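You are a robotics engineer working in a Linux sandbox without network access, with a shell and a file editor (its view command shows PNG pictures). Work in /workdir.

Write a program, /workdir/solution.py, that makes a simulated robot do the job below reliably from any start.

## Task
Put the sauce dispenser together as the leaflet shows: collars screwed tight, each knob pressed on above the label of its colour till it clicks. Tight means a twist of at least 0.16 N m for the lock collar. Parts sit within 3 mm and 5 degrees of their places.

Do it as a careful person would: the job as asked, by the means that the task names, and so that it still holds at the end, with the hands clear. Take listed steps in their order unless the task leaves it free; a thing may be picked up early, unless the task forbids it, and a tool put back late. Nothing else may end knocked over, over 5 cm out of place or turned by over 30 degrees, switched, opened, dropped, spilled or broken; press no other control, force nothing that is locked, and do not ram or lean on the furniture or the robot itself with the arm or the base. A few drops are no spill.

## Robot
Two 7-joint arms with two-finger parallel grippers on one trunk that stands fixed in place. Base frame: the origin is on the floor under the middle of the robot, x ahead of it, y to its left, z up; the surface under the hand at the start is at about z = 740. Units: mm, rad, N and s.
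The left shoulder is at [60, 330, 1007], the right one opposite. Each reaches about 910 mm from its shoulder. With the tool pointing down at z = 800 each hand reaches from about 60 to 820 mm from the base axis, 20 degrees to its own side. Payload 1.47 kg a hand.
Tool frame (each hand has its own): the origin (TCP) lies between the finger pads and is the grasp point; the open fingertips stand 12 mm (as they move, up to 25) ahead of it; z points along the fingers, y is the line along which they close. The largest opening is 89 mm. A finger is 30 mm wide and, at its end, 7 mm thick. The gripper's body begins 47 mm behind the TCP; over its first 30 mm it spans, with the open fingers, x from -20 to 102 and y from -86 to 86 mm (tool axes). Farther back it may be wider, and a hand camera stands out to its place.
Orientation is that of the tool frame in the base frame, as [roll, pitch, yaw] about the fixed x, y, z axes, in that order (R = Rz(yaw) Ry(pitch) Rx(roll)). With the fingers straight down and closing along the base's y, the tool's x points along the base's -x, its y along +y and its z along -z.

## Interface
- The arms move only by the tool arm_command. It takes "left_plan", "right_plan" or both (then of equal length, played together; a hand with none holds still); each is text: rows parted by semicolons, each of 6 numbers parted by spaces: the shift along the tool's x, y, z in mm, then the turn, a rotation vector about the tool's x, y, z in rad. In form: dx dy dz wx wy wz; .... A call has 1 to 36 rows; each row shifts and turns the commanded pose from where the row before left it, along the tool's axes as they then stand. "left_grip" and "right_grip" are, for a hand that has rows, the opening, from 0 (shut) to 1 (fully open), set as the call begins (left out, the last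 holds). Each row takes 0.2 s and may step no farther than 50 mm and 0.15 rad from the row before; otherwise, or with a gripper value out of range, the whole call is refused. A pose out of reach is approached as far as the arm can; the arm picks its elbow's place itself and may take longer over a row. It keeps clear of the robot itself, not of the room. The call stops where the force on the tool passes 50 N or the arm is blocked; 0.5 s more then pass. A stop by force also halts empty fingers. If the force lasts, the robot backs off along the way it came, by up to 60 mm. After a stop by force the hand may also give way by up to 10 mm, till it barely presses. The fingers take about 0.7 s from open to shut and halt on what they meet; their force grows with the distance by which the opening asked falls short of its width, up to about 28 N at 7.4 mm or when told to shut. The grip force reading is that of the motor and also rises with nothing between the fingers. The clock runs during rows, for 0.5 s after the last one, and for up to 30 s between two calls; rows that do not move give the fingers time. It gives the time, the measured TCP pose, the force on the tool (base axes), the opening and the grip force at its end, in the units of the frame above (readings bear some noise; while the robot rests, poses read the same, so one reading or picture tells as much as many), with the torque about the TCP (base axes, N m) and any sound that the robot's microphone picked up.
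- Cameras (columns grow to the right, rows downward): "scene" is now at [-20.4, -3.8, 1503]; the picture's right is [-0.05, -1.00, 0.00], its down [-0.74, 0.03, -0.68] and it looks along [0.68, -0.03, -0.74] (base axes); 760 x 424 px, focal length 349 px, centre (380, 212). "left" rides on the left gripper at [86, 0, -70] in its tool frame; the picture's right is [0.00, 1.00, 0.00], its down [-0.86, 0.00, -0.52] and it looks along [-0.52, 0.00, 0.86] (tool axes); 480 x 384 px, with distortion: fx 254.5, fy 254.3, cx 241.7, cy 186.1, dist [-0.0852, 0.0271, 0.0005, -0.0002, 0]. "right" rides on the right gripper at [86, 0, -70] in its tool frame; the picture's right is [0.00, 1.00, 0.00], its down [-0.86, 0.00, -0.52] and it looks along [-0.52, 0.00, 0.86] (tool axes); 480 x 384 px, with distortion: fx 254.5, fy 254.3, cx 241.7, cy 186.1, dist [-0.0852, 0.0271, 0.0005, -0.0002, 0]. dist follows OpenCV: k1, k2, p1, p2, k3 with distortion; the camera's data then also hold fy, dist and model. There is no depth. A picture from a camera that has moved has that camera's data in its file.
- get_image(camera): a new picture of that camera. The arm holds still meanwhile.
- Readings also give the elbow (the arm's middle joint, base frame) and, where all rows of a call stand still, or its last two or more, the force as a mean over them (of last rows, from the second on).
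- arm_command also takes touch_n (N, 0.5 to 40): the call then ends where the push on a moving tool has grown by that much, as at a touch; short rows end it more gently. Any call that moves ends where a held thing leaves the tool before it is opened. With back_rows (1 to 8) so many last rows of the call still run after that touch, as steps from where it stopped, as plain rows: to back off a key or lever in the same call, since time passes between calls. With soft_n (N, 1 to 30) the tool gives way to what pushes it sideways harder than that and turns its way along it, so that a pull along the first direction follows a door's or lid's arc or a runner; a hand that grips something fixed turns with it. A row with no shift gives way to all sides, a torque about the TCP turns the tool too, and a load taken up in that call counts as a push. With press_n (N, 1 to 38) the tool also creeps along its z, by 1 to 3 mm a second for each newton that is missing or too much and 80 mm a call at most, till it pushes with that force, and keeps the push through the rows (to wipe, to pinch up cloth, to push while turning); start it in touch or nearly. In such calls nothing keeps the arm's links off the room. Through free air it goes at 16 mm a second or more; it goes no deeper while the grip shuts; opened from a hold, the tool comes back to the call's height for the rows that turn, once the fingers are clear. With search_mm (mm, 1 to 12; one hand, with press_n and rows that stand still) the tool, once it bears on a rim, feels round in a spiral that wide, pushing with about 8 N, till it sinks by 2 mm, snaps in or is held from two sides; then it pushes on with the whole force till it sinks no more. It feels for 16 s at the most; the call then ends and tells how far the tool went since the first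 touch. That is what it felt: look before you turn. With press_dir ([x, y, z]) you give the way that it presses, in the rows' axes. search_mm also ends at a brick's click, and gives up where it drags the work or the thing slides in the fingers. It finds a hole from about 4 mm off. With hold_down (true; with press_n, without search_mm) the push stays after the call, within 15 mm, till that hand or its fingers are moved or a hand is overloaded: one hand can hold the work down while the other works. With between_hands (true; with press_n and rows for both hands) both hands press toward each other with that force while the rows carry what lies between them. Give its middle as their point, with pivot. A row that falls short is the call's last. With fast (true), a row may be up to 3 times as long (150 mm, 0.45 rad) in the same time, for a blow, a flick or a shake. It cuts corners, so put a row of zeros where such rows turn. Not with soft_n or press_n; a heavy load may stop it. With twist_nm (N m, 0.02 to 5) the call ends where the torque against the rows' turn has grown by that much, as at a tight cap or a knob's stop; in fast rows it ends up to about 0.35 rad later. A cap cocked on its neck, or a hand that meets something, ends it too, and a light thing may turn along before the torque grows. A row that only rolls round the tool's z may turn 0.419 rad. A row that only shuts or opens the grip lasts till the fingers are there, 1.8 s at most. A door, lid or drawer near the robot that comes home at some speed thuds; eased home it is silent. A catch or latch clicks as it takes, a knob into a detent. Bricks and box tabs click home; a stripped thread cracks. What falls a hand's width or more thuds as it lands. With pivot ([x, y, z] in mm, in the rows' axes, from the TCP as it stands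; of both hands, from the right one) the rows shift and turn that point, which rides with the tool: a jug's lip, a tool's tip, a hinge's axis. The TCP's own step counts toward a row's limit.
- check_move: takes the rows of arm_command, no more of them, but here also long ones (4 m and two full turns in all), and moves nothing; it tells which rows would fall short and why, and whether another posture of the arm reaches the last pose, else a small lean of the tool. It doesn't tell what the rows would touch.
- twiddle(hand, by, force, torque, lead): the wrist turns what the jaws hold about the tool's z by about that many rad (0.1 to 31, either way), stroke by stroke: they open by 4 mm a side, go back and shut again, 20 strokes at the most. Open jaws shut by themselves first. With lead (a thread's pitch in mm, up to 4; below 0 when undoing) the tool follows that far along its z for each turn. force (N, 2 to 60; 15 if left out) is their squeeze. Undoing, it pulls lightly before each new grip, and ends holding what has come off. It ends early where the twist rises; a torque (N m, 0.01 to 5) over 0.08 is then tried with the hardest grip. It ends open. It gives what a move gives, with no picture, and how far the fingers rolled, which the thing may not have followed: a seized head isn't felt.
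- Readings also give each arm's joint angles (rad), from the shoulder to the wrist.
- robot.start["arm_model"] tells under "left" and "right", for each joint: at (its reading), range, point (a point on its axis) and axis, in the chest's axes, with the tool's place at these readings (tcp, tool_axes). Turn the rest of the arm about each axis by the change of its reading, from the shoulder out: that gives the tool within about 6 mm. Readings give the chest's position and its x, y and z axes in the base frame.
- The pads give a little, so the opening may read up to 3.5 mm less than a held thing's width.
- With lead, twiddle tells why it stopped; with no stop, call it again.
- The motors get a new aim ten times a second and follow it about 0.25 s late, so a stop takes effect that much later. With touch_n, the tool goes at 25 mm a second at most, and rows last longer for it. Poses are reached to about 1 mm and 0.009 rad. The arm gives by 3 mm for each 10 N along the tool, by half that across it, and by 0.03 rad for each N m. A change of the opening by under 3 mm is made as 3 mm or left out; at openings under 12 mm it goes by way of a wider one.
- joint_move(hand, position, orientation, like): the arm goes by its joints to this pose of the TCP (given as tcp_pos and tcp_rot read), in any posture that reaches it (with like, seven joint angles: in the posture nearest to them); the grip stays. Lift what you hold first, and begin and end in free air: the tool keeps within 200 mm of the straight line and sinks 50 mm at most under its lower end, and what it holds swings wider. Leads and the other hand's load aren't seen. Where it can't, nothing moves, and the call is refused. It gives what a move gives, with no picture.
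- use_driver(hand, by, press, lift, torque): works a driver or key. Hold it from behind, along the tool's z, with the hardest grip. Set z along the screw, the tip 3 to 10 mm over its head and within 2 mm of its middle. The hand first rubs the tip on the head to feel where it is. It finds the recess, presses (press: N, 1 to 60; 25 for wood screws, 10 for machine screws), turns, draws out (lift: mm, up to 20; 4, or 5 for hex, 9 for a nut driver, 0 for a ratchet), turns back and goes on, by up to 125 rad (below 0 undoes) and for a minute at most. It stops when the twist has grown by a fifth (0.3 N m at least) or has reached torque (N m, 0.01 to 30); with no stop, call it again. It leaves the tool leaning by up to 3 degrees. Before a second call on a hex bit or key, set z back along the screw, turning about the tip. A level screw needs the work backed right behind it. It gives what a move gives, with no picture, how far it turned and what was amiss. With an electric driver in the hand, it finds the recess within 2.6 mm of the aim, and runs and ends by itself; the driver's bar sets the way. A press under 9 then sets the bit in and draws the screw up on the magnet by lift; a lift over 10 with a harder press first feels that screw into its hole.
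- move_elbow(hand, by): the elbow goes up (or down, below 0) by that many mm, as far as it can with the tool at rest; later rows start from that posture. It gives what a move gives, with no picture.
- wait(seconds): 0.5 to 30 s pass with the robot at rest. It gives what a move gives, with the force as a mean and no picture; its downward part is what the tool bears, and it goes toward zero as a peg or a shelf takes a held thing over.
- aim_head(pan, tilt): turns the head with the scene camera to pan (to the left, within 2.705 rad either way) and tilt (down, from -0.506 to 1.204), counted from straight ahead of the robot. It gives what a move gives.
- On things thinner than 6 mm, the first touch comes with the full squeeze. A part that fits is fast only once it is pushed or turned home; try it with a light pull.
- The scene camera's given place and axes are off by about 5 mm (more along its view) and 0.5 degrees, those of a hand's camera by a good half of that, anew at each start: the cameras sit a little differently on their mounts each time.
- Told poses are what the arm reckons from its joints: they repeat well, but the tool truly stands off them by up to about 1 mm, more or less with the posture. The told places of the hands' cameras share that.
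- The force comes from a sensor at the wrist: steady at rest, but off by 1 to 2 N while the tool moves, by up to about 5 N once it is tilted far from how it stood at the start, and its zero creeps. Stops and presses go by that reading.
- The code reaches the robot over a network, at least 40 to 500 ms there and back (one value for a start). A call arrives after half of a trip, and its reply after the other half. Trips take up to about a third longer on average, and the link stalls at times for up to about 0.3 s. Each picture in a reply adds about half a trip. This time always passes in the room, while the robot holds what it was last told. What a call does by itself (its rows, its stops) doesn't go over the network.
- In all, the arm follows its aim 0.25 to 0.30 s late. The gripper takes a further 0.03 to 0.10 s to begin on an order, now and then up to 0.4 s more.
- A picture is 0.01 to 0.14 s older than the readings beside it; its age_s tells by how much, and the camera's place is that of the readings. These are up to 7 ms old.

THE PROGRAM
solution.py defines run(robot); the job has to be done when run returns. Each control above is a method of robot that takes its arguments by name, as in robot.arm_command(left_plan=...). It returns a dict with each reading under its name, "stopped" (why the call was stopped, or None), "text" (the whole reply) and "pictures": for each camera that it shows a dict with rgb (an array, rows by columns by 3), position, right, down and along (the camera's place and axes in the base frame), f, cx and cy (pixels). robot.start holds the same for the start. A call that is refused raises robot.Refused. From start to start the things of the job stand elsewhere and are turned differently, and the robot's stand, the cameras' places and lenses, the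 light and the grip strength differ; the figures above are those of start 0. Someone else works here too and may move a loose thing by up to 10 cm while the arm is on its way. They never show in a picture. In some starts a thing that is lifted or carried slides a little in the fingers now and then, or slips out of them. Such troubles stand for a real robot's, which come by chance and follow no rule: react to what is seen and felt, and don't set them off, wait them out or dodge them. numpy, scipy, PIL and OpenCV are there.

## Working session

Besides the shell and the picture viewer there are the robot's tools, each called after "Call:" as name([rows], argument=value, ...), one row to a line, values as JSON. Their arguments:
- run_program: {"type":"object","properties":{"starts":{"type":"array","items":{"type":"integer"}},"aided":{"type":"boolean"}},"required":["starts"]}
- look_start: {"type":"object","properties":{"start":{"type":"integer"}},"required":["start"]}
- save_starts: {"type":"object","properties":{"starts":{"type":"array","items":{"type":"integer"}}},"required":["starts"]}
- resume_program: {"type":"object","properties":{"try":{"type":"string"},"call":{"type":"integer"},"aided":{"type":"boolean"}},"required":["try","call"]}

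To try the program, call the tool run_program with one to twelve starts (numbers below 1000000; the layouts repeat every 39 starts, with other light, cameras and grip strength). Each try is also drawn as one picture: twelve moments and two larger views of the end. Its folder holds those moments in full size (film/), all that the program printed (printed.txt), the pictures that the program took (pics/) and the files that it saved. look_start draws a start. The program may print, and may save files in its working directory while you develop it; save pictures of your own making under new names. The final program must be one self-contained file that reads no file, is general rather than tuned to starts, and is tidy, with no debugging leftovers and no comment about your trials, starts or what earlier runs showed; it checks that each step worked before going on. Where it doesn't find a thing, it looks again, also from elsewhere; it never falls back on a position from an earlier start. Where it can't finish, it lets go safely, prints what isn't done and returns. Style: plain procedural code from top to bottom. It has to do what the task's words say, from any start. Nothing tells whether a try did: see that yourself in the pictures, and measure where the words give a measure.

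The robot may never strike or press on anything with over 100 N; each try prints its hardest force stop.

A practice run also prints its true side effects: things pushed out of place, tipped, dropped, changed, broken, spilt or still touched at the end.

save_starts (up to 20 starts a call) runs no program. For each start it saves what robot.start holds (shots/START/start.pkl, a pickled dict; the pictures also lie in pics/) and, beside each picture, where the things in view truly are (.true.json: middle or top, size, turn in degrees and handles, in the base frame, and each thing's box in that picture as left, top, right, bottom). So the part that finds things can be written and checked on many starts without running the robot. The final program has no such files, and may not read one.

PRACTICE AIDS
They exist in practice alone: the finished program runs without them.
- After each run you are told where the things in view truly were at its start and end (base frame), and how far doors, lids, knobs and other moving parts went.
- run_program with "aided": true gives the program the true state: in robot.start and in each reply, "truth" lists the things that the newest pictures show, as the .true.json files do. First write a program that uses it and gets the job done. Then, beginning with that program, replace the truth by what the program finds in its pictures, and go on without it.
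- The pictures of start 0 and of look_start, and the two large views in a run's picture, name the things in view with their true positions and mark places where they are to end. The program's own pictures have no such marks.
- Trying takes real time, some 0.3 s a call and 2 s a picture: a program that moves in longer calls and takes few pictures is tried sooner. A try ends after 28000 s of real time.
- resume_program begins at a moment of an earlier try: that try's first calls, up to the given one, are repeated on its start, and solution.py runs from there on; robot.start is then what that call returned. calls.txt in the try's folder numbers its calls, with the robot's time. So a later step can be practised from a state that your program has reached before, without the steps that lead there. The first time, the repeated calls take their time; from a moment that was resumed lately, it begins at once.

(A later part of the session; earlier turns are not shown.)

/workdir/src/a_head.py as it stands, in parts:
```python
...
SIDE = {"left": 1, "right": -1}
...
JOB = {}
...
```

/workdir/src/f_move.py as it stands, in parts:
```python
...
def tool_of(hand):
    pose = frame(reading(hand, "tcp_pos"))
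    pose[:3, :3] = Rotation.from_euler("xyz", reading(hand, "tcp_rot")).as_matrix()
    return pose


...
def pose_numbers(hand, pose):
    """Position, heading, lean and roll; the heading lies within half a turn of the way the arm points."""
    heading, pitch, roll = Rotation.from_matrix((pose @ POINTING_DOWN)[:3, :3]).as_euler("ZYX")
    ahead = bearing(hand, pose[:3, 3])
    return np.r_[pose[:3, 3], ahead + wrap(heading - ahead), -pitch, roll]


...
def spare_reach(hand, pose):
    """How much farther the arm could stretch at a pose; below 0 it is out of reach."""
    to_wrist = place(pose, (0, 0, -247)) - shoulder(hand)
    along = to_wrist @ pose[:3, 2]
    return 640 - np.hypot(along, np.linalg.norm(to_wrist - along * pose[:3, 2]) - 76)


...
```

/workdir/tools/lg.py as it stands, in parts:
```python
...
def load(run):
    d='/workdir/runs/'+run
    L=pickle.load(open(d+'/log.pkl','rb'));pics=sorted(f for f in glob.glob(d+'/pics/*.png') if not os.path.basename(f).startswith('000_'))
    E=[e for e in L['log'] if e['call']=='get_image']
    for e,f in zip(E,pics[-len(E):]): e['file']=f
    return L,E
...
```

Call:
run_program(starts=[2,0,10,3,5,7,8,12], aided=true)

```text
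start 2: the program ran to its end; ended at 611 s after 374 calls; force stops 0; side effects: none; picture: runs/017_start2/film.png
truly, at the start (base frame, mm): sauce dispenser middle [554.0, -80.0, 784.0], turned -94.0 degrees; spout lid middle [661.0, 218.0, 777.0], turned -90.0 degrees; pump barrel middle [710.0, 105.0, 799.0], turned -90.0 degrees; valve ball middle [412.0, 222.0, 748.0], turned -103.0 degrees; pump spring middle [510.0, 113.0, 764.0], turned -116.0 degrees; pump plunger middle [600.0, 125.0, 791.0], turned -88.0 degrees; spout lid middle [661.0, -378.0, 777.0], turned -90.0 degrees; pump barrel middle [710.0, -265.0, 799.0], turned -90.0 degrees; valve ball middle [508.0, -420.0, 752.0], turned -47.0 degrees; pump spring middle [546.0, -253.0, 764.0], turned 100.0 degrees; pump plunger middle [635.0, -265.0, 791.0], turned -90.0 degrees; lock collar middle [519.0, 182.0, 752.0], turned 173.0 degrees; red pump knob middle [516.0, 326.0, 751.0], turned -127.0 degrees; lock collar middle [508.0, -309.0, 752.0], turned 42.0 degrees; yellow pump knob middle [436.0, -361.0, 751.0], turned 76.0 degrees; second pump tray middle [620.0, -335.0, 753.0], turned -90.0 degrees
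truly, at the end (base frame, mm): sauce dispenser middle [554.0, -80.0, 784.0], turned -94.0 degrees; spout lid middle [545.0, -19.0, 854.0], turned -95.0 degrees; pump barrel middle [561.0, -20.0, 812.0], turned -95.0 degrees; spout lid middle [537.0, -138.0, 854.0], turned -95.0 degrees; pump barrel middle [551.0, -139.0, 812.0], turned -5.0 degrees; pump plunger middle [552.0, -139.0, 874.0], turned -80.0 degrees; lock collar middle [561.0, -20.0, 864.0], turned 130.0 degrees; red pump knob middle [561.0, -20.0, 924.0], turned -101.0 degrees; lock collar middle [551.0, -139.0, 864.0], turned 135.0 degrees; yellow pump knob middle [552.0, -139.0, 924.0], turned 102.0 degrees; cane basket middle [545.0, -578.0, 760.0], turned -90.0 degrees; red napkin middle [573.0, -595.0, 765.0], its own corners [[520.0, -503.0, 746.0], [520.0, -648.0, 747.0], [600.0, -687.0, 789.0], [634.0, -507.0, 746.0]], 35% lying open; second pump tray middle [620.0, -335.0, 753.0], turned -90.0 degrees; teal t-shirt middle [708.0, 409.0, 788.0], its own corners (two of the hem, then the upper outer ends) [[716.0, 315.0, 748.0], [689.0, 419.0, 746.0], [837.0, 328.0, 756.0], [648.0, 340.0, 745.0]], the middle of its top edge [740.0, 519.0, 749.0], 12% lying open; laundry basket middle [730.0, 417.0, 782.0], turned -90.0 degrees; first pump tray middle [620.0, 175.0, 753.0], turned -90.0 degrees
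right hand: the knob is not where it was
done 14 of 14, 374 calls, sim 611 s, real 1323 s

start 0: the program ran to its end; ended at 260 s after 145 calls; force stops 0; side effects: pump ball0 is still touched; picture: runs/017_start0/film.png
truly, at the start (base frame, mm): sauce dispenser middle [669.0, -13.0, 784.0], turned 175.0 degrees; spout lid middle [761.0, 268.0, 777.0], turned -90.0 degrees; pump barrel middle [810.0, 155.0, 799.0], turned -90.0 degrees; valve ball middle [572.0, 223.0, 748.0], turned -10.0 degrees; pump spring middle [623.0, 100.0, 760.0], turned -37.0 degrees; pump plunger middle [575.0, 103.0, 787.0], turned 162.0 degrees; spout lid middle [761.0, -328.0, 777.0], turned -90.0 degrees; pump barrel middle [810.0, -215.0, 799.0], turned -90.0 degrees; valve ball middle [595.0, -274.0, 752.0], turned -73.0 degrees; pump spring middle [626.0, -201.0, 764.0], turned 153.0 degrees; pump plunger middle [735.0, -215.0, 791.0], turned -90.0 degrees; lock collar middle [660.0, 240.0, 752.0], turned -90.0 degrees; red pump knob middle [566.0, 379.0, 751.0], turned -132.0 degrees; lock collar middle [660.0, -300.0, 752.0], turned -90.0 degrees; yellow pump knob middle [601.0, -349.0, 755.0], turned 151.0 degrees; second pump tray middle [720.0, -285.0, 753.0], turned -90.0 degrees
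truly, at the end (base frame, mm): sauce dispenser middle [562.0, -10.0, 784.0], turned 175.0 degrees; spout lid middle [623.0, 0.0, 854.0], turned 175.0 degrees; pump barrel middle [622.0, -15.0, 812.0], turned -95.0 degrees; valve ball middle [414.0, 469.0, 960.0], turned -9.0 degrees; pump spring middle [623.0, 100.0, 760.0], turned -37.0 degrees; pump plunger middle [575.0, 103.0, 787.0], turned 162.0 degrees; spout lid middle [505.0, 10.0, 854.0], turned 175.0 degrees; pump barrel middle [504.0, -4.0, 812.0], turned -94.0 degrees; pump spring middle [626.0, -201.0, 764.0], turned 153.0 degrees; pump plunger middle [735.0, -215.0, 791.0], turned -90.0 degrees; lock collar middle [660.0, 240.0, 752.0], turned -90.0 degrees; red pump knob middle [566.0, 379.0, 751.0], turned -132.0 degrees; lock collar middle [660.0, -300.0, 752.0], turned -90.0 degrees; yellow pump knob middle [601.0, -349.0, 755.0], turned 151.0 degrees; cane basket middle [645.0, -528.0, 760.0], turned -90.0 degrees; red napkin middle [673.0, -545.0, 765.0], its own corners [[620.0, -453.0, 746.0], [620.0, -598.0, 747.0], [700.0, -638.0, 789.0], [734.0, -457.0, 746.0]], 35% lying open
left hand: the left arm did not get where it was sent: out of reach
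left hand: the left arm did not get where it was sent: out of reach
left hand: the left arm did not get where it was sent: out of reach
Not finished: the ball could not be fitted
done 4 of 14, 145 calls, sim 260 s, real 477 s

start 10: the program ran to its end; ended at 698 s after 379 calls; force stops 0; side effects: none; picture: runs/017_start10/film.png
truly, at the start (base frame, mm): sauce dispenser middle [605.0, -147.0, 784.0], turned 1.0 degrees; spout lid middle [711.0, 168.0, 777.0], turned -90.0 degrees; pump barrel middle [760.0, 55.0, 799.0], turned -90.0 degrees; valve ball middle [540.0, 223.0, 752.0], turned -103.0 degrees; pump spring middle [549.0, 34.0, 764.0], turned 172.0 degrees; pump plunger middle [685.0, 55.0, 791.0], turned -90.0 degrees; spout lid middle [711.0, -428.0, 777.0], turned -90.0 degrees; pump barrel middle [760.0, -315.0, 799.0], turned -90.0 degrees; valve ball middle [558.0, -396.0, 752.0], turned -18.0 degrees; pump spring middle [567.0, -291.0, 764.0], turned -122.0 degrees; pump plunger middle [705.0, -337.0, 791.0], turned -67.0 degrees; lock collar middle [610.0, 198.0, 752.0], turned -17.0 degrees; red pump knob middle [474.0, 185.0, 751.0], turned -1.0 degrees; lock collar middle [610.0, -400.0, 752.0], turned -90.0 degrees; yellow pump knob middle [488.0, -372.0, 751.0], turned 114.0 degrees; second pump tray middle [670.0, -385.0, 753.0], turned -90.0 degrees
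truly, at the end (base frame, mm): sauce dispenser middle [582.0, -119.0, 784.0], turned 0.0 degrees; spout lid middle [522.0, -134.0, 854.0], turned -1.0 degrees; pump barrel middle [523.0, -120.0, 812.0], turned 180.0 degrees; spout lid middle [642.0, -133.0, 854.0], turned -1.0 degrees; pump barrel middle [642.0, -117.0, 812.0], turned -1.0 degrees; pump plunger middle [642.0, -117.0, 874.0], turned -54.0 degrees; lock collar middle [523.0, -120.0, 864.0], turned -107.0 degrees; red pump knob middle [523.0, -120.0, 924.0], turned -32.0 degrees; lock collar middle [642.0, -117.0, 864.0], turned 39.0 degrees; yellow pump knob middle [642.0, -117.0, 924.0], turned 143.0 degrees; cane basket middle [595.0, -628.0, 760.0], turned -90.0 degrees; red napkin middle [623.0, -645.0, 765.0], its own corners [[570.0, -553.0, 746.0], [570.0, -698.0, 747.0], [649.0, -737.0, 789.0], [684.0, -557.0, 746.0]], 35% lying open; second pump tray middle [670.0, -385.0, 753.0], turned -90.0 degrees; teal t-shirt middle [756.0, 360.0, 788.0], its own corners (two of the hem, then the upper outer ends) [[764.0, 266.0, 748.0], [738.0, 371.0, 746.0], [885.0, 279.0, 756.0], [696.0, 292.0, 745.0]], the middle of its top edge [790.0, 471.0, 749.0], 12% lying open; laundry basket middle [779.0, 368.0, 782.0], turned -91.0 degrees
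left hand: the collar is not where it was
done 14 of 14, 379 calls, sim 698 s, real 1469 s

start 3: the program ran to its end; ended at 301 s after 163 calls; force stops 0; side effects: none; picture: runs/017_start3/film.png
truly, at the start (base frame, mm): sauce dispenser middle [685.0, -82.0, 784.0], turned 166.0 degrees; spout lid middle [725.0, 204.0, 777.0], turned -90.0 degrees; pump barrel middle [774.0, 91.0, 799.0], turned -90.0 degrees; valve ball middle [518.0, 185.0, 748.0], turned -118.0 degrees; pump spring middle [614.0, 99.0, 764.0], turned 2.0 degrees; pump plunger middle [672.0, 72.0, 791.0], turned -55.0 degrees; spout lid middle [714.0, -381.0, 777.0], turned -89.0 degrees; pump barrel middle [762.0, -267.0, 799.0], turned -89.0 degrees; valve ball middle [562.0, -416.0, 752.0], turned 150.0 degrees; pump spring middle [576.0, -251.0, 764.0], turned 148.0 degrees; pump plunger middle [644.0, -274.0, 791.0], turned -61.0 degrees; lock collar middle [624.0, 176.0, 752.0], turned -90.0 degrees; red pump knob middle [515.0, 135.0, 751.0], turned -161.0 degrees; lock collar middle [490.0, -345.0, 748.0], turned -119.0 degrees; yellow pump knob middle [509.0, -419.0, 751.0], turned -110.0 degrees; first pump tray middle [684.0, 161.0, 753.0], turned -90.0 degrees
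truly, at the end (base frame, mm): sauce dispenser middle [536.0, -42.0, 784.0], turned 165.0 degrees; spout lid middle [598.0, -44.0, 854.0], turned 165.0 degrees; pump barrel middle [740.0, 204.0, 799.0], turned -79.0 degrees; valve ball middle [518.0, 185.0, 748.0], turned -118.0 degrees; pump spring middle [611.0, 100.0, 764.0], turned 1.0 degrees; pump plunger middle [654.0, 122.0, 754.0], turned 152.0 degrees; spout lid middle [483.0, -14.0, 854.0], turned 165.0 degrees; pump barrel middle [480.0, -27.0, 812.0], turned -105.0 degrees; valve ball middle [562.0, -416.0, 752.0], turned 150.0 degrees; pump spring middle [576.0, -251.0, 764.0], turned 148.0 degrees; pump plunger middle [644.0, -274.0, 791.0], turned -61.0 degrees; lock collar middle [624.0, 176.0, 752.0], turned -90.0 degrees; red pump knob middle [515.0, 135.0, 751.0], turned -161.0 degrees; lock collar middle [490.0, -345.0, 748.0], turned -119.0 degrees; yellow pump knob middle [509.0, -419.0, 751.0], turned -110.0 degrees; cane basket middle [595.0, -578.0, 760.0], turned -90.0 degrees
right hand: the lid slipped out of the fingers
left hand: the left arm did not get where it was sent: out of reach
left hand: the left arm did not get where it was sent: out of reach
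left hand: the barrel slipped out of the fingers
Not finished: the barrel could not be fitted
done 3 of 14, 163 calls, sim 300 s, real 545 s

start 5: the program ran to its end; ended at 398 s after 213 calls; force stops 0; side effects: pump spring0 is still touched; picture: runs/017_start5/film.png
truly, at the start (base frame, mm): sauce dispenser middle [671.0, -81.0, 784.0], turned -13.0 degrees; spout lid middle [718.0, 195.0, 777.0], turned -92.0 degrees; pump barrel middle [763.0, 80.0, 799.0], turned -92.0 degrees; valve ball middle [481.0, 251.0, 748.0], turned -28.0 degrees; pump spring middle [645.0, 96.0, 764.0], turned 50.0 degrees; pump plunger middle [688.0, 83.0, 791.0], turned -92.0 degrees; spout lid middle [711.0, -378.0, 777.0], turned -90.0 degrees; pump barrel middle [760.0, -265.0, 799.0], turned -90.0 degrees; valve ball middle [519.0, -347.0, 748.0], turned 17.0 degrees; pump spring middle [513.0, -272.0, 760.0], turned -154.0 degrees; pump plunger middle [596.0, -244.0, 791.0], turned 11.0 degrees; lock collar middle [547.0, 355.0, 748.0], turned -65.0 degrees; red pump knob middle [489.0, 200.0, 751.0], turned -175.0 degrees; lock collar middle [610.0, -350.0, 752.0], turned -90.0 degrees; yellow pump knob middle [580.0, -410.0, 755.0], turned -90.0 degrees; second pump tray middle [670.0, -335.0, 753.0], turned -90.0 degrees
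truly, at the end (base frame, mm): sauce dispenser middle [623.0, -99.0, 784.0], turned -12.0 degrees; spout lid middle [563.0, -101.0, 854.0], turned -12.0 degrees; pump barrel middle [567.0, -88.0, 812.0], turned -102.0 degrees; pump spring middle [405.0, 469.0, 953.0], turned 59.0 degrees; pump plunger middle [688.0, 83.0, 791.0], turned -92.0 degrees; spout lid middle [678.0, -126.0, 854.0], turned -12.0 degrees; pump barrel middle [682.0, -111.0, 812.0], turned -12.0 degrees; pump plunger middle [596.0, -244.0, 791.0], turned 11.0 degrees; lock collar middle [547.0, 355.0, 748.0], turned -65.0 degrees; red pump knob middle [489.0, 200.0, 751.0], turned -175.0 degrees; lock collar middle [610.0, -350.0, 752.0], turned -90.0 degrees; yellow pump knob middle [580.0, -410.0, 755.0], turned -90.0 degrees; cane basket middle [595.0, -578.0, 760.0], turned -90.0 degrees; red napkin middle [623.0, -595.0, 765.0], its own corners [[570.0, -503.0, 746.0], [570.0, -648.0, 747.0], [650.0, -687.0, 789.0], [684.0, -507.0, 746.0]], 35% lying open; second pump tray middle [670.0, -335.0, 753.0], turned -90.0 degrees; teal t-shirt middle [758.0, 409.0, 788.0], its own corners (two of the hem, then the upper outer ends) [[766.0, 315.0, 748.0], [739.0, 419.0, 746.0], [887.0, 328.0, 756.0], [698.0, 340.0, 745.0]], the middle of its top edge [790.0, 519.0, 749.0], 12% lying open
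left hand: the left arm did not get where it was sent: out of reach
left hand: the left arm did not get where it was sent: out of reach
left hand: the left arm did not get where it was sent: out of reach
Not finished: the spring could not be fitted
done 7 of 14, 213 calls, sim 398 s, real 705 s

start 7: the program ran to its end; ended at 422 s after 217 calls; force stops 0; side effects: pump spring0 is still touched; picture: runs/017_start7/film.png
truly, at the start (base frame, mm): sauce dispenser middle [562.0, -29.0, 784.0], turned 145.0 degrees; spout lid middle [661.0, 268.0, 777.0], turned -90.0 degrees; pump barrel middle [710.0, 155.0, 799.0], turned -90.0 degrees; valve ball middle [470.0, 354.0, 748.0], turned 92.0 degrees; pump spring middle [576.0, 163.0, 764.0], turned 106.0 degrees; pump plunger middle [635.0, 155.0, 791.0], turned -90.0 degrees; spout lid middle [661.0, -328.0, 777.0], turned -90.0 degrees; pump barrel middle [710.0, -215.0, 799.0], turned -90.0 degrees; valve ball middle [462.0, -340.0, 748.0], turned 111.0 degrees; pump spring middle [565.0, -210.0, 764.0], turned -90.0 degrees; pump plunger middle [500.0, -191.0, 791.0], turned -75.0 degrees; lock collar middle [534.0, 376.0, 748.0], turned -1.0 degrees; red pump knob middle [399.0, 367.0, 751.0], turned 129.0 degrees; lock collar middle [516.0, -257.0, 752.0], turned 5.0 degrees; yellow pump knob middle [530.0, -360.0, 755.0], turned -90.0 degrees
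truly, at the end (base frame, mm): sauce dispenser middle [539.0, -31.0, 784.0], turned 145.0 degrees; spout lid middle [597.0, -54.0, 854.0], turned 145.0 degrees; pump barrel middle [589.0, -66.0, 812.0], turned -125.0 degrees; pump spring middle [406.0, 471.0, 954.0], turned 109.0 degrees; pump plunger middle [635.0, 155.0, 791.0], turned -90.0 degrees; spout lid middle [500.0, 16.0, 854.0], turned 145.0 degrees; pump barrel middle [492.0, 4.0, 812.0], turned -126.0 degrees; pump plunger middle [500.0, -191.0, 791.0], turned -75.0 degrees; lock collar middle [534.0, 376.0, 748.0], turned -1.0 degrees; red pump knob middle [399.0, 367.0, 751.0], turned 129.0 degrees; lock collar middle [516.0, -257.0, 752.0], turned 5.0 degrees; yellow pump knob middle [530.0, -360.0, 755.0], turned -90.0 degrees; cane basket middle [545.0, -528.0, 760.0], turned -90.0 degrees; red napkin middle [573.0, -545.0, 765.0], its own corners [[520.0, -453.0, 746.0], [520.0, -598.0, 747.0], [600.0, -637.0, 789.0], [634.0, -457.0, 746.0]], 35% lying open; teal t-shirt middle [707.0, 459.0, 788.0], its own corners (two of the hem, then the upper outer ends) [[716.0, 365.0, 748.0], [689.0, 469.0, 746.0], [836.0, 378.0, 756.0], [648.0, 390.0, 745.0]], the middle of its top edge [740.0, 569.0, 749.0], 12% lying open; second pump tray middle [620.0, -285.0, 753.0], turned -90.0 degrees
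left hand: the left arm did not get where it was sent: out of reach
left hand: the left arm did not get where it was sent: out of reach
left hand: the left arm did not get where it was sent: out of reach
Not finished: the spring could not be fitted
done 7 of 14, 217 calls, sim 422 s, real 769 s

start 8: the program ran to its end; ended at 662 s after 326 calls; force stops 0; side effects: none; picture: runs/017_start8/film.png
truly, at the start (base frame, mm): sauce dispenser middle [640.0, 67.0, 784.0], turned 11.0 degrees; spout lid middle [761.0, 368.0, 777.0], turned -90.0 degrees; pump barrel middle [810.0, 255.0, 799.0], turned -90.0 degrees; valve ball middle [596.0, 479.0, 748.0], turned 58.0 degrees; pump spring middle [599.0, 256.0, 764.0], turned 119.0 degrees; pump plunger middle [668.0, 231.0, 791.0], turned -155.0 degrees; spout lid middle [761.0, -228.0, 777.0], turned -90.0 degrees; pump barrel middle [769.0, -125.0, 799.0], turned 14.0 degrees; valve ball middle [593.0, -214.0, 752.0], turned -78.0 degrees; pump spring middle [632.0, -138.0, 764.0], turned -29.0 degrees; pump plunger middle [566.0, -97.0, 787.0], turned 12.0 degrees; lock collar middle [533.0, 432.0, 748.0], turned -88.0 degrees; red pump knob middle [546.0, 345.0, 751.0], turned 59.0 degrees; lock collar middle [660.0, -200.0, 752.0], turned -90.0 degrees; yellow pump knob middle [545.0, -166.0, 751.0], turned -112.0 degrees; second pump tray middle [720.0, -185.0, 753.0], turned -90.0 degrees
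truly, at the end (base frame, mm): sauce dispenser middle [551.0, 22.0, 784.0], turned 11.0 degrees; spout lid middle [494.0, -4.0, 854.0], turned 11.0 degrees; pump barrel middle [492.0, 10.0, 812.0], turned -80.0 degrees; pump plunger middle [491.0, 10.0, 874.0], turned 172.0 degrees; spout lid middle [593.0, -129.0, 810.0], turned -79.0 degrees; pump barrel middle [567.0, -126.0, 804.0], turned 133.0 degrees; pump plunger middle [501.0, -150.0, 765.0], turned -133.0 degrees; lock collar middle [533.0, 432.0, 748.0], turned -88.0 degrees; red pump knob middle [546.0, 345.0, 751.0], turned 59.0 degrees; lock collar middle [526.0, -141.0, 778.0], turned -129.0 degrees; yellow pump knob middle [545.0, -166.0, 751.0], turned -112.0 degrees; cane basket middle [645.0, -428.0, 760.0], turned -90.0 degrees; red napkin middle [673.0, -445.0, 765.0], its own corners [[620.0, -353.0, 746.0], [620.0, -498.0, 747.0], [700.0, -538.0, 789.0], [734.0, -357.0, 746.0]], 35% lying open; first pump tray middle [720.0, 325.0, 753.0], turned -90.0 degrees
right hand: the right arm did not get where it was sent: out of reach
right hand: the right arm did not get where it was sent: out of reach
right hand: the right arm did not get where it was sent: out of reach
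right hand: the right arm did not get where it was sent: out of reach
right hand: the right arm did not get where it was sent: out of reach
Not finished: the collar could not be fitted
done 10 of 14, 326 calls, sim 662 s, real 1337 s

start 12: the program ran to its end; ended at 798 s after 388 calls; force stops 0; side effects: none; picture: runs/017_start12/film.png
truly, at the start (base frame, mm): sauce dispenser middle [620.0, 22.0, 784.0], turned -17.0 degrees; spout lid middle [711.0, 318.0, 777.0], turned -90.0 degrees; pump barrel middle [760.0, 205.0, 799.0], turned -90.0 degrees; valve ball middle [569.0, 283.0, 752.0], turned -7.0 degrees; pump spring middle [705.0, 182.0, 764.0], turned 78.0 degrees; pump plunger middle [659.0, 186.0, 791.0], turned -33.0 degrees; spout lid middle [711.0, -278.0, 777.0], turned -90.0 degrees; pump barrel middle [760.0, -165.0, 799.0], turned -90.0 degrees; valve ball middle [546.0, -258.0, 752.0], turned -141.0 degrees; pump spring middle [550.0, -166.0, 764.0], turned 18.0 degrees; pump plunger middle [653.0, -173.0, 791.0], turned 1.0 degrees; lock collar middle [480.0, 288.0, 748.0], turned 68.0 degrees; red pump knob middle [489.0, 363.0, 751.0], turned 150.0 degrees; lock collar middle [490.0, -318.0, 748.0], turned 16.0 degrees; yellow pump knob middle [485.0, -249.0, 751.0], turned 19.0 degrees; second pump tray middle [670.0, -235.0, 753.0], turned -90.0 degrees
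truly, at the end (base frame, mm): sauce dispenser middle [577.0, 6.0, 784.0], turned -17.0 degrees; spout lid middle [517.0, 10.0, 854.0], turned -17.0 degrees; pump barrel middle [522.0, 24.0, 812.0], turned -106.0 degrees; pump plunger middle [523.0, 24.0, 874.0], turned -52.0 degrees; spout lid middle [630.0, -25.0, 854.0], turned -18.0 degrees; pump barrel middle [635.0, -11.0, 812.0], turned -108.0 degrees; pump plunger middle [636.0, -11.0, 874.0], turned 12.0 degrees; lock collar middle [522.0, 24.0, 864.0], turned 16.0 degrees; red pump knob middle [523.0, 24.0, 924.0], turned 117.0 degrees; lock collar middle [635.0, -11.0, 864.0], turned 6.0 degrees; yellow pump knob middle [636.0, -11.0, 924.0], turned 33.0 degrees; cane basket middle [595.0, -478.0, 760.0], turned -90.0 degrees; red napkin middle [623.0, -495.0, 765.0], its own corners [[570.0, -403.0, 746.0], [570.0, -548.0, 747.0], [650.0, -587.0, 789.0], [684.0, -407.0, 746.0]], 35% lying open; teal t-shirt middle [758.0, 509.0, 788.0], its own corners (two of the hem, then the upper outer ends) [[766.0, 415.0, 748.0], [739.0, 519.0, 746.0], [887.0, 428.0, 756.0], [698.0, 440.0, 745.0]], the middle of its top edge [790.0, 619.0, 749.0], 12% lying open; first pump tray middle [670.0, 275.0, 753.0], turned -90.0 degrees; second pump tray middle [670.0, -235.0, 753.0], turned -90.0 degrees
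done 14 of 14, 388 calls, sim 797 s, real 1639 s
```

```bash
cd /workdir; cat > /tmp/a.py <<'E'
exec(open('/workdir/tools/lg.py').read())
S=pickle.load(open('shots/0/start.pkl','rb'))
for h in SIDE:
    am=S['arm_model'][h];print(h,{k:v for k,v in am.items() if k!='joints'} if isinstance(am,dict) else am)
    for j in am.get('joints',[]): print('  ',j)
import re
for s in (0,3,5,7,8):
    L,E=load('017_start%d'%s);print('==',s)
    lines=[l for l in open('runs/017_start%d/log.txt'%s) if 'TROUBLE' in l or 'CHECK' in l]
    for l in lines[:6]:
        print(l.strip()[:200])
    l=[l for l in lines if 'out of reach' in l][0]
    n=int(re.search(r'#(\d+)',l).group(1));h='left' if 'the left arm' in l else 'right'
    for e in L['log']:
        if n-4<=e['n']<=n and h+'_tcp_pos' in e['reply'] and h+'_plan' in e['args']:
            r=e['reply'];JOB['reading']=r;T=tool_of(h)
            print('   ',e['n'],len(e['args'][h+'_plan'].split(';')),pose_numbers(h,T),'spare %.0f'%spare_reach(h,T),np.array(r[h+'_joint angles']),r[h+'_elbow'])
E
python3 /tmp/a.py
```

```text
left {'at': [0.65781, -0.38362, -0.27855, 2.17643, -0.10489, 1.33657, -2.71713], 'range': [[-3.05433, 3.05433], [-2.02458, 2.05949], [-3.05433, 3.05433], [-0.05236, 3.15905], [-3.05433, 3.05433], [-1.65806, 3.10669], [-3.05433, 3.05433]], 'point': [[60.0, 330.0, 0.0], [60.0, 330.0, 0.0], [-26.8, 397.1, 271.7], [19.1, 379.9, 290.6], [342.5, 243.1, 286.1], [342.5, 243.1, 286.1], [411.8, 211.8, 189.1]], 'axis': [[0.0, 0.0, -1.0], [0.6114, 0.7913, 0.0], [0.2962, -0.2289, -0.9273], [0.3861, 0.9167, -0.1029], [-0.8869, 0.3996, 0.232], [0.4105, 0.9118, -0.0011], [0.0003, 0.001, 1.0]], 'slides': [False, False, False, False, False, False, False], 'tcp': [411.7, 211.7, 39.3], 'tool_axes': [[-1.0, -0.0013, 0.0003], [-0.0013, 1.0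, -0.001], [-0.0003, -0.001, -1.0]]}
right {'at': [1.4378, -0.43214, -0.87493, 2.13367, -0.33912, 1.31039, -2.44032], 'range': [[-3.05433, 3.05433], [-2.02458, 2.05949], [-3.05433, 3.05433], [-0.05236, 3.15905], [-3.05433, 3.05433], [-1.65806, 3.10669], [-3.05433, 3.05433]], 'point': [[60.0, -330.0, 0.0], [60.0, -330.0, 0.0], [43.7, -451.6, 266.1], [87.7, -426.7, 280.2], [371.6, -220.7, 262.6], [371.6, -220.7, 262.6], [429.7, -171.7, 165.6]], 'axis': [[0.0, 0.0, 1.0], [-0.9912, 0.1327, 0.0], [-0.0556, -0.4151, 0.9081], [-0.5429, 0.7758, 0.3214], [0.7383, 0.6233, -0.2575], [-0.6451, 0.7641, 0.0], [0.0, 0.0, -1.0]], 'slides': [False, False, False, False, False, False, False], 'tcp': [429.7, -171.7, 15.8], 'tool_axes': [[-1.0, 0.0002, 0.0], [0.0002, 1.0, 0.0], [0.0, 0.0, -1.0]]}
== 0
248.0 #139 TROUBLE in ('approach', 'left', 'ball') the left arm did not get where it was sent: out of reach
254.1 #141 TROUBLE in ('set_down', 'left') the left arm did not get where it was sent: out of reach
255.9 #143 TROUBLE in ('set_down', 'left') the left arm did not get where it was sent: out of reach
255.9 #143 TROUBLE in ('install', 'left', 'ball') the ball could not be fitted
    135 6 [567.2  223.8  772.1   -0.02  -0.2   -0.  ] spare 148 [ 2.48 -0.94 -2.08  1.77 -0.81  1.19  0.68] [287.1, 449.0, 1159.1]
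    136 2 [566.9  223.9  771.7   -0.02  -0.2   -0.  ] spare 148 [ 2.48 -0.94 -2.08  1.77 -0.81  1.19  0.68] [287.1, 449.0, 1159.1]
    137 4 [567.4  224.3  806.7   -0.02  -0.2   -0.  ] spare 145 [ 2.45 -0.89 -2.02  1.76 -0.76  1.25  0.67] [277.0, 448.1, 1172.8]
    138 23 [611.9   37.6  932.1   -1.35  -0.19   0.02] spare 37 [ 3.06 -1.23 -1.56  1.08 -1.36  1.91 -0.35] [339.1, 299.9, 1107.1]
    139 4 [612.    37.1  931.7   -1.35  -0.19   0.02] spare 37 [ 3.06 -1.23 -1.56  1.07 -1.36  1.91 -0.35] [339.0, 298.9, 1107.0]
== 3
130.6 #63 TROUBLE in ('approach', 'right', 'lid') the lid slipped out of the fingers
264.4 #146 TROUBLE in ('approach', 'left', 'barrel') the left arm did not get where it was sent: out of reach
290.7 #160 TROUBLE in ('approach', 'left', 'barrel') the left arm did not get where it was sent: out of reach
296.0 #161 TROUBLE in ('set_down', 'left') the barrel slipped out of the fingers
296.0 #161 TROUBLE in ('install', 'left', 'barrel') the barrel could not be fitted
    142 6 [766.4   92.5  856.5   -0.32   0.2    0.01] spare 13 [ 3.03 -1.28 -1.94  0.85 -1.19  1.32  0.36] [350.1, 313.0, 1074.1]
    143 2 [766.2   92.2  856.4   -0.32   0.2    0.01] spare 13 [ 3.03 -1.28 -1.94  0.85 -1.19  1.32  0.36] [350.1, 313.0, 1074.1]
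    144 4 [766.1   92.1  891.9   -0.32   0.2    0.01] spare 8 [ 3.06 -1.24 -1.92  0.79 -1.16  1.38  0.34] [346.0, 305.0, 1085.2]
    145 27 [ 627.8   -23.8  1017.2    -1.83    0.23    0.03] spare 19 [ 3.06 -1.11 -1.6   0.93 -1.01  1.65 -0.91] [326.9, 300.0, 1133.9]
    146 4 [ 621.4   -28.5  1007.2    -1.89    0.22    0.03] spare 22 [ 3.06 -1.13 -1.6   0.96 -1.02  1.64 -0.95] [329.0, 300.1, 1131.1]
== 5
337.6 #181 TROUBLE in ('approach', 'left', 'spring') the left arm did not get where it was sent: out of reach
366.1 #196 TROUBLE in ('approach', 'left', 'spring') the left arm did not get where it was sent: out of reach
392.6 #211 TROUBLE in ('approach', 'left', 'spring') the left arm did not get where it was sent: out of reach
392.6 #211 TROUBLE in ('install', 'left', 'spring') the spring could not be fitted
    177 6 [644.7   96.   791.2   -0.38  -0.    -0.  ] spare 84 [ 2.95 -0.94 -2.33  1.45 -0.73  1.07  0.39] [319.9, 341.0, 1150.9]
    178 2 [644.5   96.2  791.3   -0.38  -0.     0.  ] spare 86 [ 2.95 -0.93 -2.33  1.46 -0.73  1.07  0.39] [320.0, 342.0, 1152.0]
    179 4 [643.9   95.7  825.5   -0.38  -0.    -0.  ] spare 82 [ 2.93 -0.89 -2.29  1.44 -0.7   1.14  0.38] [312.0, 343.2, 1164.0]
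    180 12 [590.1  -33.5  933.5   -0.54  -0.     0.  ] spare 47 [ 3.06 -1.18 -1.63  1.16 -1.19  1.68  0.56] [334.9, 298.9, 1116.1]
    181 3 [589.6  -34.   934.4   -0.53   0.     0.  ] spare 47 [ 3.06 -1.2  -1.59  1.16 -1.22  1.7   0.56] [337.0, 299.0, 1112.0]
== 7
357.7 #185 TROUBLE in ('approach', 'left', 'spring') the left arm did not get where it was sent: out of reach
387.4 #200 TROUBLE in ('approach', 'left', 'spring') the left arm did not get where it was sent: out of reach
416.4 #215 TROUBLE in ('approach', 'left', 'spring') the left arm did not get where it was sent: out of reach
416.4 #215 TROUBLE in ('install', 'left', 'spring') the spring could not be fitted
    181 6 [577.4  163.9  790.8   -0.32   0.    -0.  ] spare 172 [ 2.71 -0.68 -2.31  1.9  -0.65  0.86  0.42] [267.1, 383.1, 1214.1]
    182 2 [577.6  163.8  791.2   -0.32   0.    -0.  ] spare 172 [ 2.71 -0.67 -2.31  1.9  -0.65  0.86  0.42] [267.1, 383.1, 1214.1]
    183 4 [577.3  163.7  826.7   -0.32   0.    -0.  ] spare 168 [ 2.68 -0.6  -2.27  1.89 -0.58  0.92  0.38] [251.9, 380.0, 1229.0]
    184 15 [588.8  -33.2  946.    -0.62   0.01   0.01] spare 47 [ 3.06 -1.19 -1.58  1.16 -1.22  1.71  0.48] [334.9, 299.9, 1117.0]
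    185 2 [588.9  -33.2  945.6   -0.62   0.     0.  ] spare 46 [ 3.06 -1.19 -1.58  1.16 -1.22  1.71  0.47] [334.9, 299.9, 1117.0]
== 8
445.4 #216 TROUBLE in ('approach', 'right', 'plunger') the right arm did not get where it was sent: out of reach
451.6 #218 TROUBLE in ('set_down', 'right') the right arm did not get where it was sent: out of reach
512.7 #248 TROUBLE in ('approach', 'right', 'collar') the right arm did not get where it was sent: out of reach
596.8 #296 TROUBLE in ('screw_collar', 'right') the right arm did not get where it was sent: out of reach
655.0 #323 TROUBLE in ('install', 'right', 'collar') the collar could not be fitted
    212 9 [565.8  -97.9  826.8    0.07   0.    -0.01] spare 155 [ 2.79 -0.68 -2.22  1.82 -0.66  0.98  0.78] [271.0, -362.0, 1215.2]
    213 2 [565.6  -97.8  826.7    0.07  -0.    -0.01] spare 155 [ 2.79 -0.68 -2.22  1.82 -0.65  0.98  0.78] [271.0, -362.0, 1215.2]
    214 4 [565.8  -98.2  861.8    0.07  -0.    -0.01] spare 148 [ 2.76 -0.63 -2.16  1.8  -0.61  1.05  0.76] [258.9, -364.0, 1226.1]
    215 12 [600.5    8.8  987.8    0.45  -0.    -0.  ] spare 34 [ 3.06 -1.11 -1.6   1.06 -1.15  1.77  0.56] [326.2, -298.1, 1136.9]
    216 2 [600.3    9.8  987.7    0.45   0.    -0.  ] spare 34 [ 3.06 -1.11 -1.6   1.06 -1.15  1.77  0.56] [326.2, -298.1, 1136.9]
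```

```bash
cd /workdir; cat > /tmp/a.py <<'E'
exec(open('/workdir/tools/lg.py').read())
for s in (0,2,3,5,7,8,10,12):
    L,E=load('017_start%d'%s)
    for h in SIDE:
        J=np.array([e['reply'][h+'_joint angles'] for e in L['log'][1:] if h+'_joint angles' in e['reply']])
        print(s,h[0],'first',J[0],'min',J.min(0),'max',J.max(0))
L,E=load('017_start7')
for e in L['log'][:60]:
    r=e['reply']
    if 'left_joint angles' in r and ('left_plan' in e['args'] or e['call']=='joint_move'):
        JOB['reading']=r;print(e['n'],'%.1f'%r['t'],pose_numbers('left',tool_of('left')),np.array(r['left_joint angles']),np.round(r['left_elbow']))
E
python3 /tmp/a.py | cut -c1-200
```

```text
0 l first [ 0.35 -0.43 -0.52  2.57 -0.28  0.52  0.04] min [ 0.35 -1.45 -2.35  0.34 -1.36  0.52 -1.25] max [ 3.06  0.91 -0.1   2.57  0.4   1.91  1.38]
0 r first [ 0.36 -0.43 -0.52  2.57 -0.28  0.52  0.04] min [ 0.32 -0.9  -1.19  0.99 -0.72  0.34 -1.24] max [ 1.86  0.96 -0.11  2.57  0.67  1.27  2.1 ]
2 l first [ 0.35 -0.43 -0.52  2.57 -0.28  0.52  0.04] min [ 0.35 -1.3  -2.09  0.86 -1.54  0.47 -1.62] max [ 3.06  0.6  -0.11  2.57  0.38  1.65  2.74]
2 r first [ 0.35 -0.43 -0.51  2.57 -0.28  0.52  0.05] min [ 0.35 -1.25 -2.71  1.23 -1.38  0.3  -1.8 ] max [ 2.76  0.81 -0.11  2.95  0.69  1.56  2.47]
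3 l first [ 0.34 -0.43 -0.5   2.58 -0.27  0.51  0.03] min [ 0.34 -1.31 -1.94  0.78 -1.19  0.51 -1.33] max [ 3.06  0.79 -0.08  2.58  0.38  1.75  1.25]
3 r first [ 0.35 -0.43 -0.51  2.57 -0.28  0.52  0.04] min [ 0.35 -1.1  -2.21  1.13 -0.9   0.44 -1.32] max [ 2.78  0.91 -0.16  2.57  0.71  1.33  2.19]
5 l first [ 0.52 -0.48 -0.68  2.56 -0.43  0.54  0.16] min [ 0.52 -1.52 -2.36  0.83 -1.62  0.39 -1.29] max [ 3.07  1.07 -0.38  2.57  0.64  1.76  1.9 ]
5 r first [ 0.49 -0.47 -0.65  2.57 -0.41  0.54  0.14] min [ 0.21 -0.92 -2.7   1.07 -0.96  0.04 -1.29] max [3.02 0.82 0.02 2.77 0.59 1.44 1.32]
7 l first [ 0.35 -0.43 -0.51  2.57 -0.27  0.52  0.04] min [ 0.35 -1.55 -2.37  0.98 -1.71  0.17 -1.67] max [ 3.06  0.89 -0.02  2.57  0.5   1.8   1.26]
7 r first [ 0.34 -0.43 -0.5   2.57 -0.26  0.52  0.03] min [ 0.23 -0.71 -0.96  1.18 -0.57  0.29 -1.24] max [ 1.15  0.81 -0.11  2.57  0.37  1.25  2.72]
8 l first [ 0.34 -0.43 -0.49  2.57 -0.26  0.52  0.04] min [ 0.28 -1.27 -2.35  1.18 -1.52  0.34 -1.24] max [ 2.82  0.92 -0.15  2.57  0.5   1.51  2.2 ]
8 r first [ 0.36 -0.43 -0.53  2.57 -0.28  0.52  0.05] min [ 0.36 -1.66 -2.69  0.41 -1.54  0.51 -1.8 ] max [3.08 0.99 0.04 2.58 0.98 1.91 2.71]
10 l first [ 0.36 -0.43 -0.52  2.57 -0.28  0.52  0.04] min [ 0.36 -0.88 -2.39  0.84 -0.84  0.15 -2.28] max [ 2.8   1.02 -0.12  2.57  0.75  1.47  2.24]
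10 r first [ 0.37 -0.44 -0.53  2.57 -0.28  0.51  0.04] min [ 0.09 -1.24 -2.68  1.19 -1.14  0.24 -1.79] max [2.9  0.75 0.14 2.57 0.53 1.6  2.53]
12 l first [ 0.39 -0.44 -0.55  2.57 -0.31  0.52  0.07] min [ 0.35 -0.85 -1.32  1.19 -0.67  0.33 -2.39] max [ 1.59  0.98 -0.13  2.57  0.89  1.28  1.81]
12 r first [ 0.36 -0.43 -0.52  2.57 -0.28  0.52  0.04] min [-2.63 -0.92 -0.96  0.9  -0.82  0.06 -1.94] max [0.9  0.99 2.34 2.59 0.9  1.59 2.32]
1 3.7 [493.3  390.   969.9    0.     0.45  -0.  ] [ 0.35 -0.43 -0.51  2.57 -0.27  0.52  0.04] [  -7.  382. 1292.]
2 7.5 [493.2  390.   969.8    0.     0.45  -0.  ] [ 0.35 -0.43 -0.51  2.57 -0.27  0.52  0.04] [  -7.  382. 1292.]
3 8.6 [493.2  389.9  969.8   -0.     0.45  -0.  ] [ 0.35 -0.43 -0.51  2.57 -0.27  0.52  0.04] [  -7.  382. 1292.]
6 11.7 [692.9  390.4  969.4    0.     0.45  -0.  ] [ 0.43  0.32 -0.58  1.84  0.39  0.6  -0.37] [ 194.  300. 1271.]
9 17.1 [626.7  326.4  987.7    1.4    0.15  -0.  ] [ 0.84  0.45 -0.96  1.61  0.23  1.23  1.26] [ 196.  243. 1257.]
12 22.1 [708.7 129.8 972.6   0.    0.4   0. ] [ 0.79  0.51 -0.57  1.55  0.2   0.77  0.21] [ 209.  221. 1240.]
15 27.6 [606.1 162.8 990.8  -1.4   0.1   0. ] [ 0.49  0.3  -0.27  1.61  0.18  1.2  -1.23] [ 186.  278. 1271.]
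18 32.9 [522.5  130.7  969.5   -0.     0.45  -0.  ] [ 0.57 -0.13 -0.11  2.32 -0.38  0.57  0.73] [  76.  327. 1304.]
21 48.6 [400.3 470.1 979.7  -0.    0.2   0. ] [ 0.35 -0.65 -0.69  2.51 -0.41  1.   -0.07] [ -66.  412. 1264.]
34 76.2 [549.4  -35.4  933.3   -0.64   0.4    0.  ] [ 0.88  0.27 -0.25  1.96  0.12  0.52 -0.09] [ 150.  241. 1276.]
37 80.5 [617.   270.8  852.7   -0.    -0.    -0.01] [ 0.56  0.48 -0.52  1.81  0.29  0.93 -0.09] [ 222.  260. 1247.]
39 82.2 [617.5 268.8 841.2  -0.    0.    0. ] [ 0.56  0.5  -0.51  1.82  0.29  0.9  -0.09] [ 226.  257. 1243.]
40 85.0 [617.7 268.6 795.1  -0.   -0.    0. ] [ 0.53  0.58 -0.46  1.84  0.34  0.8  -0.12] [ 244.  250. 1227.]
41 86.7 [617.3 268.3 795.5  -0.   -0.    0. ] [ 0.53  0.57 -0.46  1.84  0.34  0.8  -0.12] [ 243.  251. 1228.]
42 88.3 [617.7 267.9 830.8  -0.   -0.    0. ] [ 0.54  0.51 -0.49  1.83  0.3   0.88 -0.09] [ 231.  256. 1240.]
43 94.8 [623.8  -17.8  902.6   -2.18  -0.     0.01] [ 0.57  0.74 -0.03  1.17  0.02  1.23 -1.64] [ 259.  203. 1188.]
45 97.1 [623.5  -16.9  885.1   -2.19   0.01   0.01] [ 0.56  0.75 -0.02  1.2   0.02  1.19 -1.65] [ 261.  204. 1186.]
46 98.2 [622.2  -18.2  884.4   -2.19   0.01   0.  ] [ 0.57  0.75 -0.02  1.21  0.02  1.19 -1.65] [ 261.  203. 1186.]
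47 99.3 [623.4  -17.2  883.9   -2.19   0.01   0.  ] [ 0.6   0.75 -0.07  1.2   0.06  1.19 -1.67] [ 259.  199. 1185.]
48 100.3 [622.9  -17.1  884.3   -2.19   0.     0.  ] [ 0.6   0.75 -0.07  1.2   0.06  1.19 -1.67] [ 259.  199. 1186.]
49 103.2 [623.1  -17.6  872.7   -2.19   0.     0.  ] [ 0.6   0.76 -0.07  1.22  0.06  1.16 -1.67] [ 261.  198. 1183.]
50 104.7 [623.1  -17.6  872.7   -2.19   0.     0.  ] [ 0.6   0.76 -0.07  1.22  0.06  1.16 -1.67] [ 261.  198. 1183.]
51 106.3 [622.8  -17.4  931.5   -2.19   0.     0.  ] [ 0.59  0.73 -0.06  1.1   0.05  1.31 -1.66] [ 256.  203. 1191.]
52 111.2 [547.5  -33.8  902.7   -0.64   0.4   -0.  ] [ 0.89  0.31 -0.26  2.    0.17  0.45 -0.12] [ 157.  232. 1271.]
54 116.0 [401.9  470.   980.4   -0.01   0.2   -0.  ] [ 0.37 -0.66 -0.7   2.5  -0.42  1.   -0.07] [ -66.  415. 1263.]
```

```bash
cd /workdir; sed -n '/#248 /,$p' runs/017_start8/log.txt | cut -c1-150 | head -50; echo; grep -v "seated\|body q" runs/017_start3/log.txt | sed -n '/#5[0-9] /,$p' | cut -c1-170 | head -60
```

```text
 512.7 #248 TROUBLE in ('approach', 'right', 'collar') the right arm did not get where it was sent: out of reach
 522.6 #250   feel touched foot [776.5, -228.7, 744.5] F [0.5, -0.2, 0.3] T [0.03, 0.08, -0.01] w 42.8
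 525.9 #253 GRASP right collar [773.41, -229.09, 772.15, 0.14, 0.2, -0.0] tw 0.00 open 60
 528.0 #255   loose collar q 0.62 err [-0.2, 0.7, 0.7] yaw 0.0 tilt 0.0/0
 532.0 #257   feel free z 772.3 F [0.5, -0.4, -0.1] T [0.07, 0.06, 0.0] w 60.8
 540.2 #261   held collar q 0.63 err [-0.3, -0.7, -0.6] yaw 0.0 tilt 0.5/0
 540.2 #261   seated plunger q 0.67 [609.2, 35.1, 827.1] err [-0.5, -0.5, 0.6] yaw 0.0 tilt 0.7/0
 549.1 #266   feel free foot [609.9, 36.0, 915.3] F [0.5, -0.3, -0.2] T [0.07, 0.08, -0.02] w 43.2
 551.9 #267   feel free foot [609.9, 36.6, 874.3] F [0.5, -0.5, -0.3] T [0.08, 0.07, -0.01] w 43.2
 551.9 #268   held collar q 0.49 err [-0.1, -0.4, -0.2] yaw 0.0 tilt 0.4/1
 551.9 #268   seated barrel q 0.64 [609.0, 35.4, 754.8] err [0.1, -0.6, -2.2] yaw -0.6 tilt 0.0/0
 560.6 #271   feel touched foot [608.9, 35.8, 861.2] F [0.5, -0.5, 0.4] T [0.11, 0.07, -0.02] w 43.2
 562.2 #273   held collar q 0.49 err [-0.1, -0.4, 0.4] yaw 0.0 tilt 0.3/1
 562.2 #273   seated barrel q 0.67 [608.7, 33.4, 754.9] err [-0.2, -1.7, -12.1] yaw 0.5 tilt 0.1/1
 569.4 #277   feel touched foot [608.7, 33.2, 861.4] F [0.6, -0.4, 0.0] T [0.09, 0.07, -0.03] w 43.2
 571.0 #279   held collar q 0.44 err [-0.5, -1.0, -0.2] yaw 0.0 tilt 0.4/1
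 571.0 #279   seated barrel q 0.54 [608.4, 30.9, 755.0] err [0.4, -2.3, -13.0] yaw 0.2 tilt 0.2/1
 578.6 #284   feel touched foot [608.5, 29.6, 866.8] F [0.5, -0.5, 0.3] T [0.11, 0.08, -0.03] w 43.2
 580.0 #286   held collar q 0.41 err [1.0, -1.3, -1.4] yaw 0.0 tilt 0.3/0
 580.0 #286   seated barrel q 0.34 [609.6, 31.2, 754.9] err [1.7, -0.8, -2.1] yaw 0.7 tilt 0.1/0
 585.5 #289   feel touched foot [610.4, 32.5, 865.7] F [0.4, -0.4, 0.2] T [0.07, 0.1, -0.04] w 43.2
 586.9 #291   held collar q 0.40 err [0.3, -0.6, -1.3] yaw 0.0 tilt 0.5/1
 586.9 #291   seated barrel q 0.68 [608.0, 30.7, 755.2] err [0.0, -1.3, -1.8] yaw -0.5 tilt 0.0/0
 591.9 #293   feel free foot [608.6, 30.6, 860.0] F [2.8, 1.2, 0.3] T [0.09, -0.09, -0.03] w 43.2
 596.8 #296 TROUBLE in ('screw_collar', 'right') the right arm did not get where it was sent: out of reach
 630.5 #310 STOP stopped in row 22 (right hand): the torque grew by the amount asked; the commanded pose is now the measured one
 646.0 #317   tighten True F [0.8, 1.8, -0.2] T [0.13, 0.03, 0.27] w 42.1
 652.7 #321   screwed 12.617
 655.0 #323 TROUBLE in ('install', 'right', 'collar') the collar could not be fitted

 110.2 #52   verify True
 110.2 #52 DONE left lid
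 118.1 #56 GRASP right lid [671.22, -381.42, 794.88, 0.01, -0.0, 0.0] tw 0.10 open 29
 122.2 #58   loose lid q 0.79 err [1.6, -0.0, -1.0] yaw -0.1 tilt 0.0/0
 126.1 #60   feel free z 794.8 F [-0.3, -0.4, -0.1] T [0.07, -0.05, 0.0] w 28.3
 128.9 #63 STOP stopped in row 6 (right hand): the held thing left the tool; the commanded pose is now the measured one
 130.6 #63 TROUBLE in ('approach', 'right', 'lid') the lid slipped out of the fingers
 158.2 #79 GRASP right lid [609.66, -381.58, 794.88, 0.03, -0.0, 0.0] tw 0.12 open 29
 162.1 #81   loose lid q 0.80 err [1.1, -0.5, -0.9] yaw -0.6 tilt 0.0/0
 166.0 #83   feel free z 793.3 F [-0.3, -0.1, -0.4] T [0.0, -0.06, -0.01] w 28.8
 174.2 #87   held lid q 0.71 err [-0.6, -0.6, -1.4] yaw 0.4 tilt 0.4/0
 180.0 #91   feel touched foot [479.7, -26.6, 827.2] F [-0.3, -0.2, -2.1] T [0.09, -0.07, -0.02] w 12.0
 181.1 #93   held lid q 0.72 err [0.7, -1.3, -1.2] yaw 0.1 tilt 0.1/0
 186.2 #97   feel touched foot [479.7, -27.6, 827.2] F [-0.6, -0.1, -2.0] T [0.08, -0.13, -0.01] w 12.0
 187.3 #99   held lid q 0.74 err [0.4, -0.9, -0.3] yaw 0.0 tilt 0.6/0
 193.2 #104   feel touched foot [478.9, -25.9, 827.1] F [-0.3, -0.1, -2.6] T [0.1, -0.07, 0.0] w 12.0
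 194.4 #106   held lid q 0.73 err [0.2, -1.1, -0.5] yaw -0.0 tilt 0.4/0
 198.1 #108   feel free foot [479.1, -28.6, 820.5] F [-0.5, 0.1, -2.2] T [0.09, -0.07, -0.01] w 12.0
 207.5 #112   verify True
 207.5 #112 DONE right lid
 207.5 #113 GRASP right barrel [759.24, -267.2, 858.13, 0.09, 0.2, 0.0] tw 0.00 open 50
 211.3 #115   loose barrel q 0.71 err [-0.2, 0.0, -0.2] yaw 0.1 tilt 0.0/0
 214.6 #117   feel free z 856.6 F [-0.1, 0.1, -0.5] T [-0.02, -0.04, 0.0] w 49.9
 222.0 #121   held barrel q 0.44 err [-0.2, 0.3, 0.7] yaw -0.1 tilt 0.2/0
 227.2 #124   feel free foot [479.9, -28.1, 825.1] F [-0.4, -0.1, -0.8] T [0.0, -0.03, -0.01] w 32.9
 229.9 #125   feel free foot [479.9, -28.3, 779.0] F [-0.1, 0.0, -1.0] T [0.0, -0.05, -0.01] w 32.9
 229.9 #126   held barrel q 0.53 err [0.1, 0.5, -0.1] yaw 0.1 tilt 0.6/0
 236.4 #131   feel free foot [479.7, -27.5, 762.6] F [-0.1, -0.3, -1.0] T [0.02, -0.05, 0.0] w 32.9
 238.7 #132   feel touched foot [480.2, -27.6, 757.2] F [-0.5, -0.5, 0.1] T [0.04, -0.08, -0.01] w 32.9
 244.2 #136   verify True
 244.2 #136 DONE right barrel
 244.2 #137 GRASP left barrel [766.18, 91.94, 857.14, -0.33, 0.2, 0.0] tw 0.00 open 50
 252.1 #140   loose barrel q 0.67 err [-0.3, -1.3, -0.2] yaw -0.4 tilt 0.0/0
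 255.3 #142   feel free z 856.5 F [0.1, 0.4, 0.7] T [-0.04, 0.03, -0.01] w 49.9
 264.4 #146 TROUBLE in ('approach', 'left', 'barrel') the left arm did not get where it was sent: out of reach
 274.4 #149   feel touched foot [739.3, 201.5, 744.2] F [-0.1, 0.3, 0.8] T [0.0, -0.04, 0.0] w 31.2
 277.0 #152 GRASP left barrel [739.33, 201.54, 858.46, -0.19, -0.0, 0.0] tw 0.00 open 50
 278.8 #154   loose barrel q 0.77 err [0.0, -0.4, -0.5] yaw 0.0 tilt 0.0/0
 281.9 #156   feel free z 857.6 F [-0.3, -0.1, 0.4] T [0.02, -0.05, 0.02] w 49.6
 290.7 #160 TROUBLE in ('approach', 'left', 'barrel') the left arm did not get where it was sent: out of reach
 290.7 #161 STOP stopped in row 22 (left hand): the held thing left the tool; the commanded pose is now the measured one
 296.0 #161 TROUBLE in ('set_down', 'left') the barrel slipped out of the fingers
 296.0 #161 TROUBLE in ('install', 'left', 'barrel') the barrel could not be fitted
```

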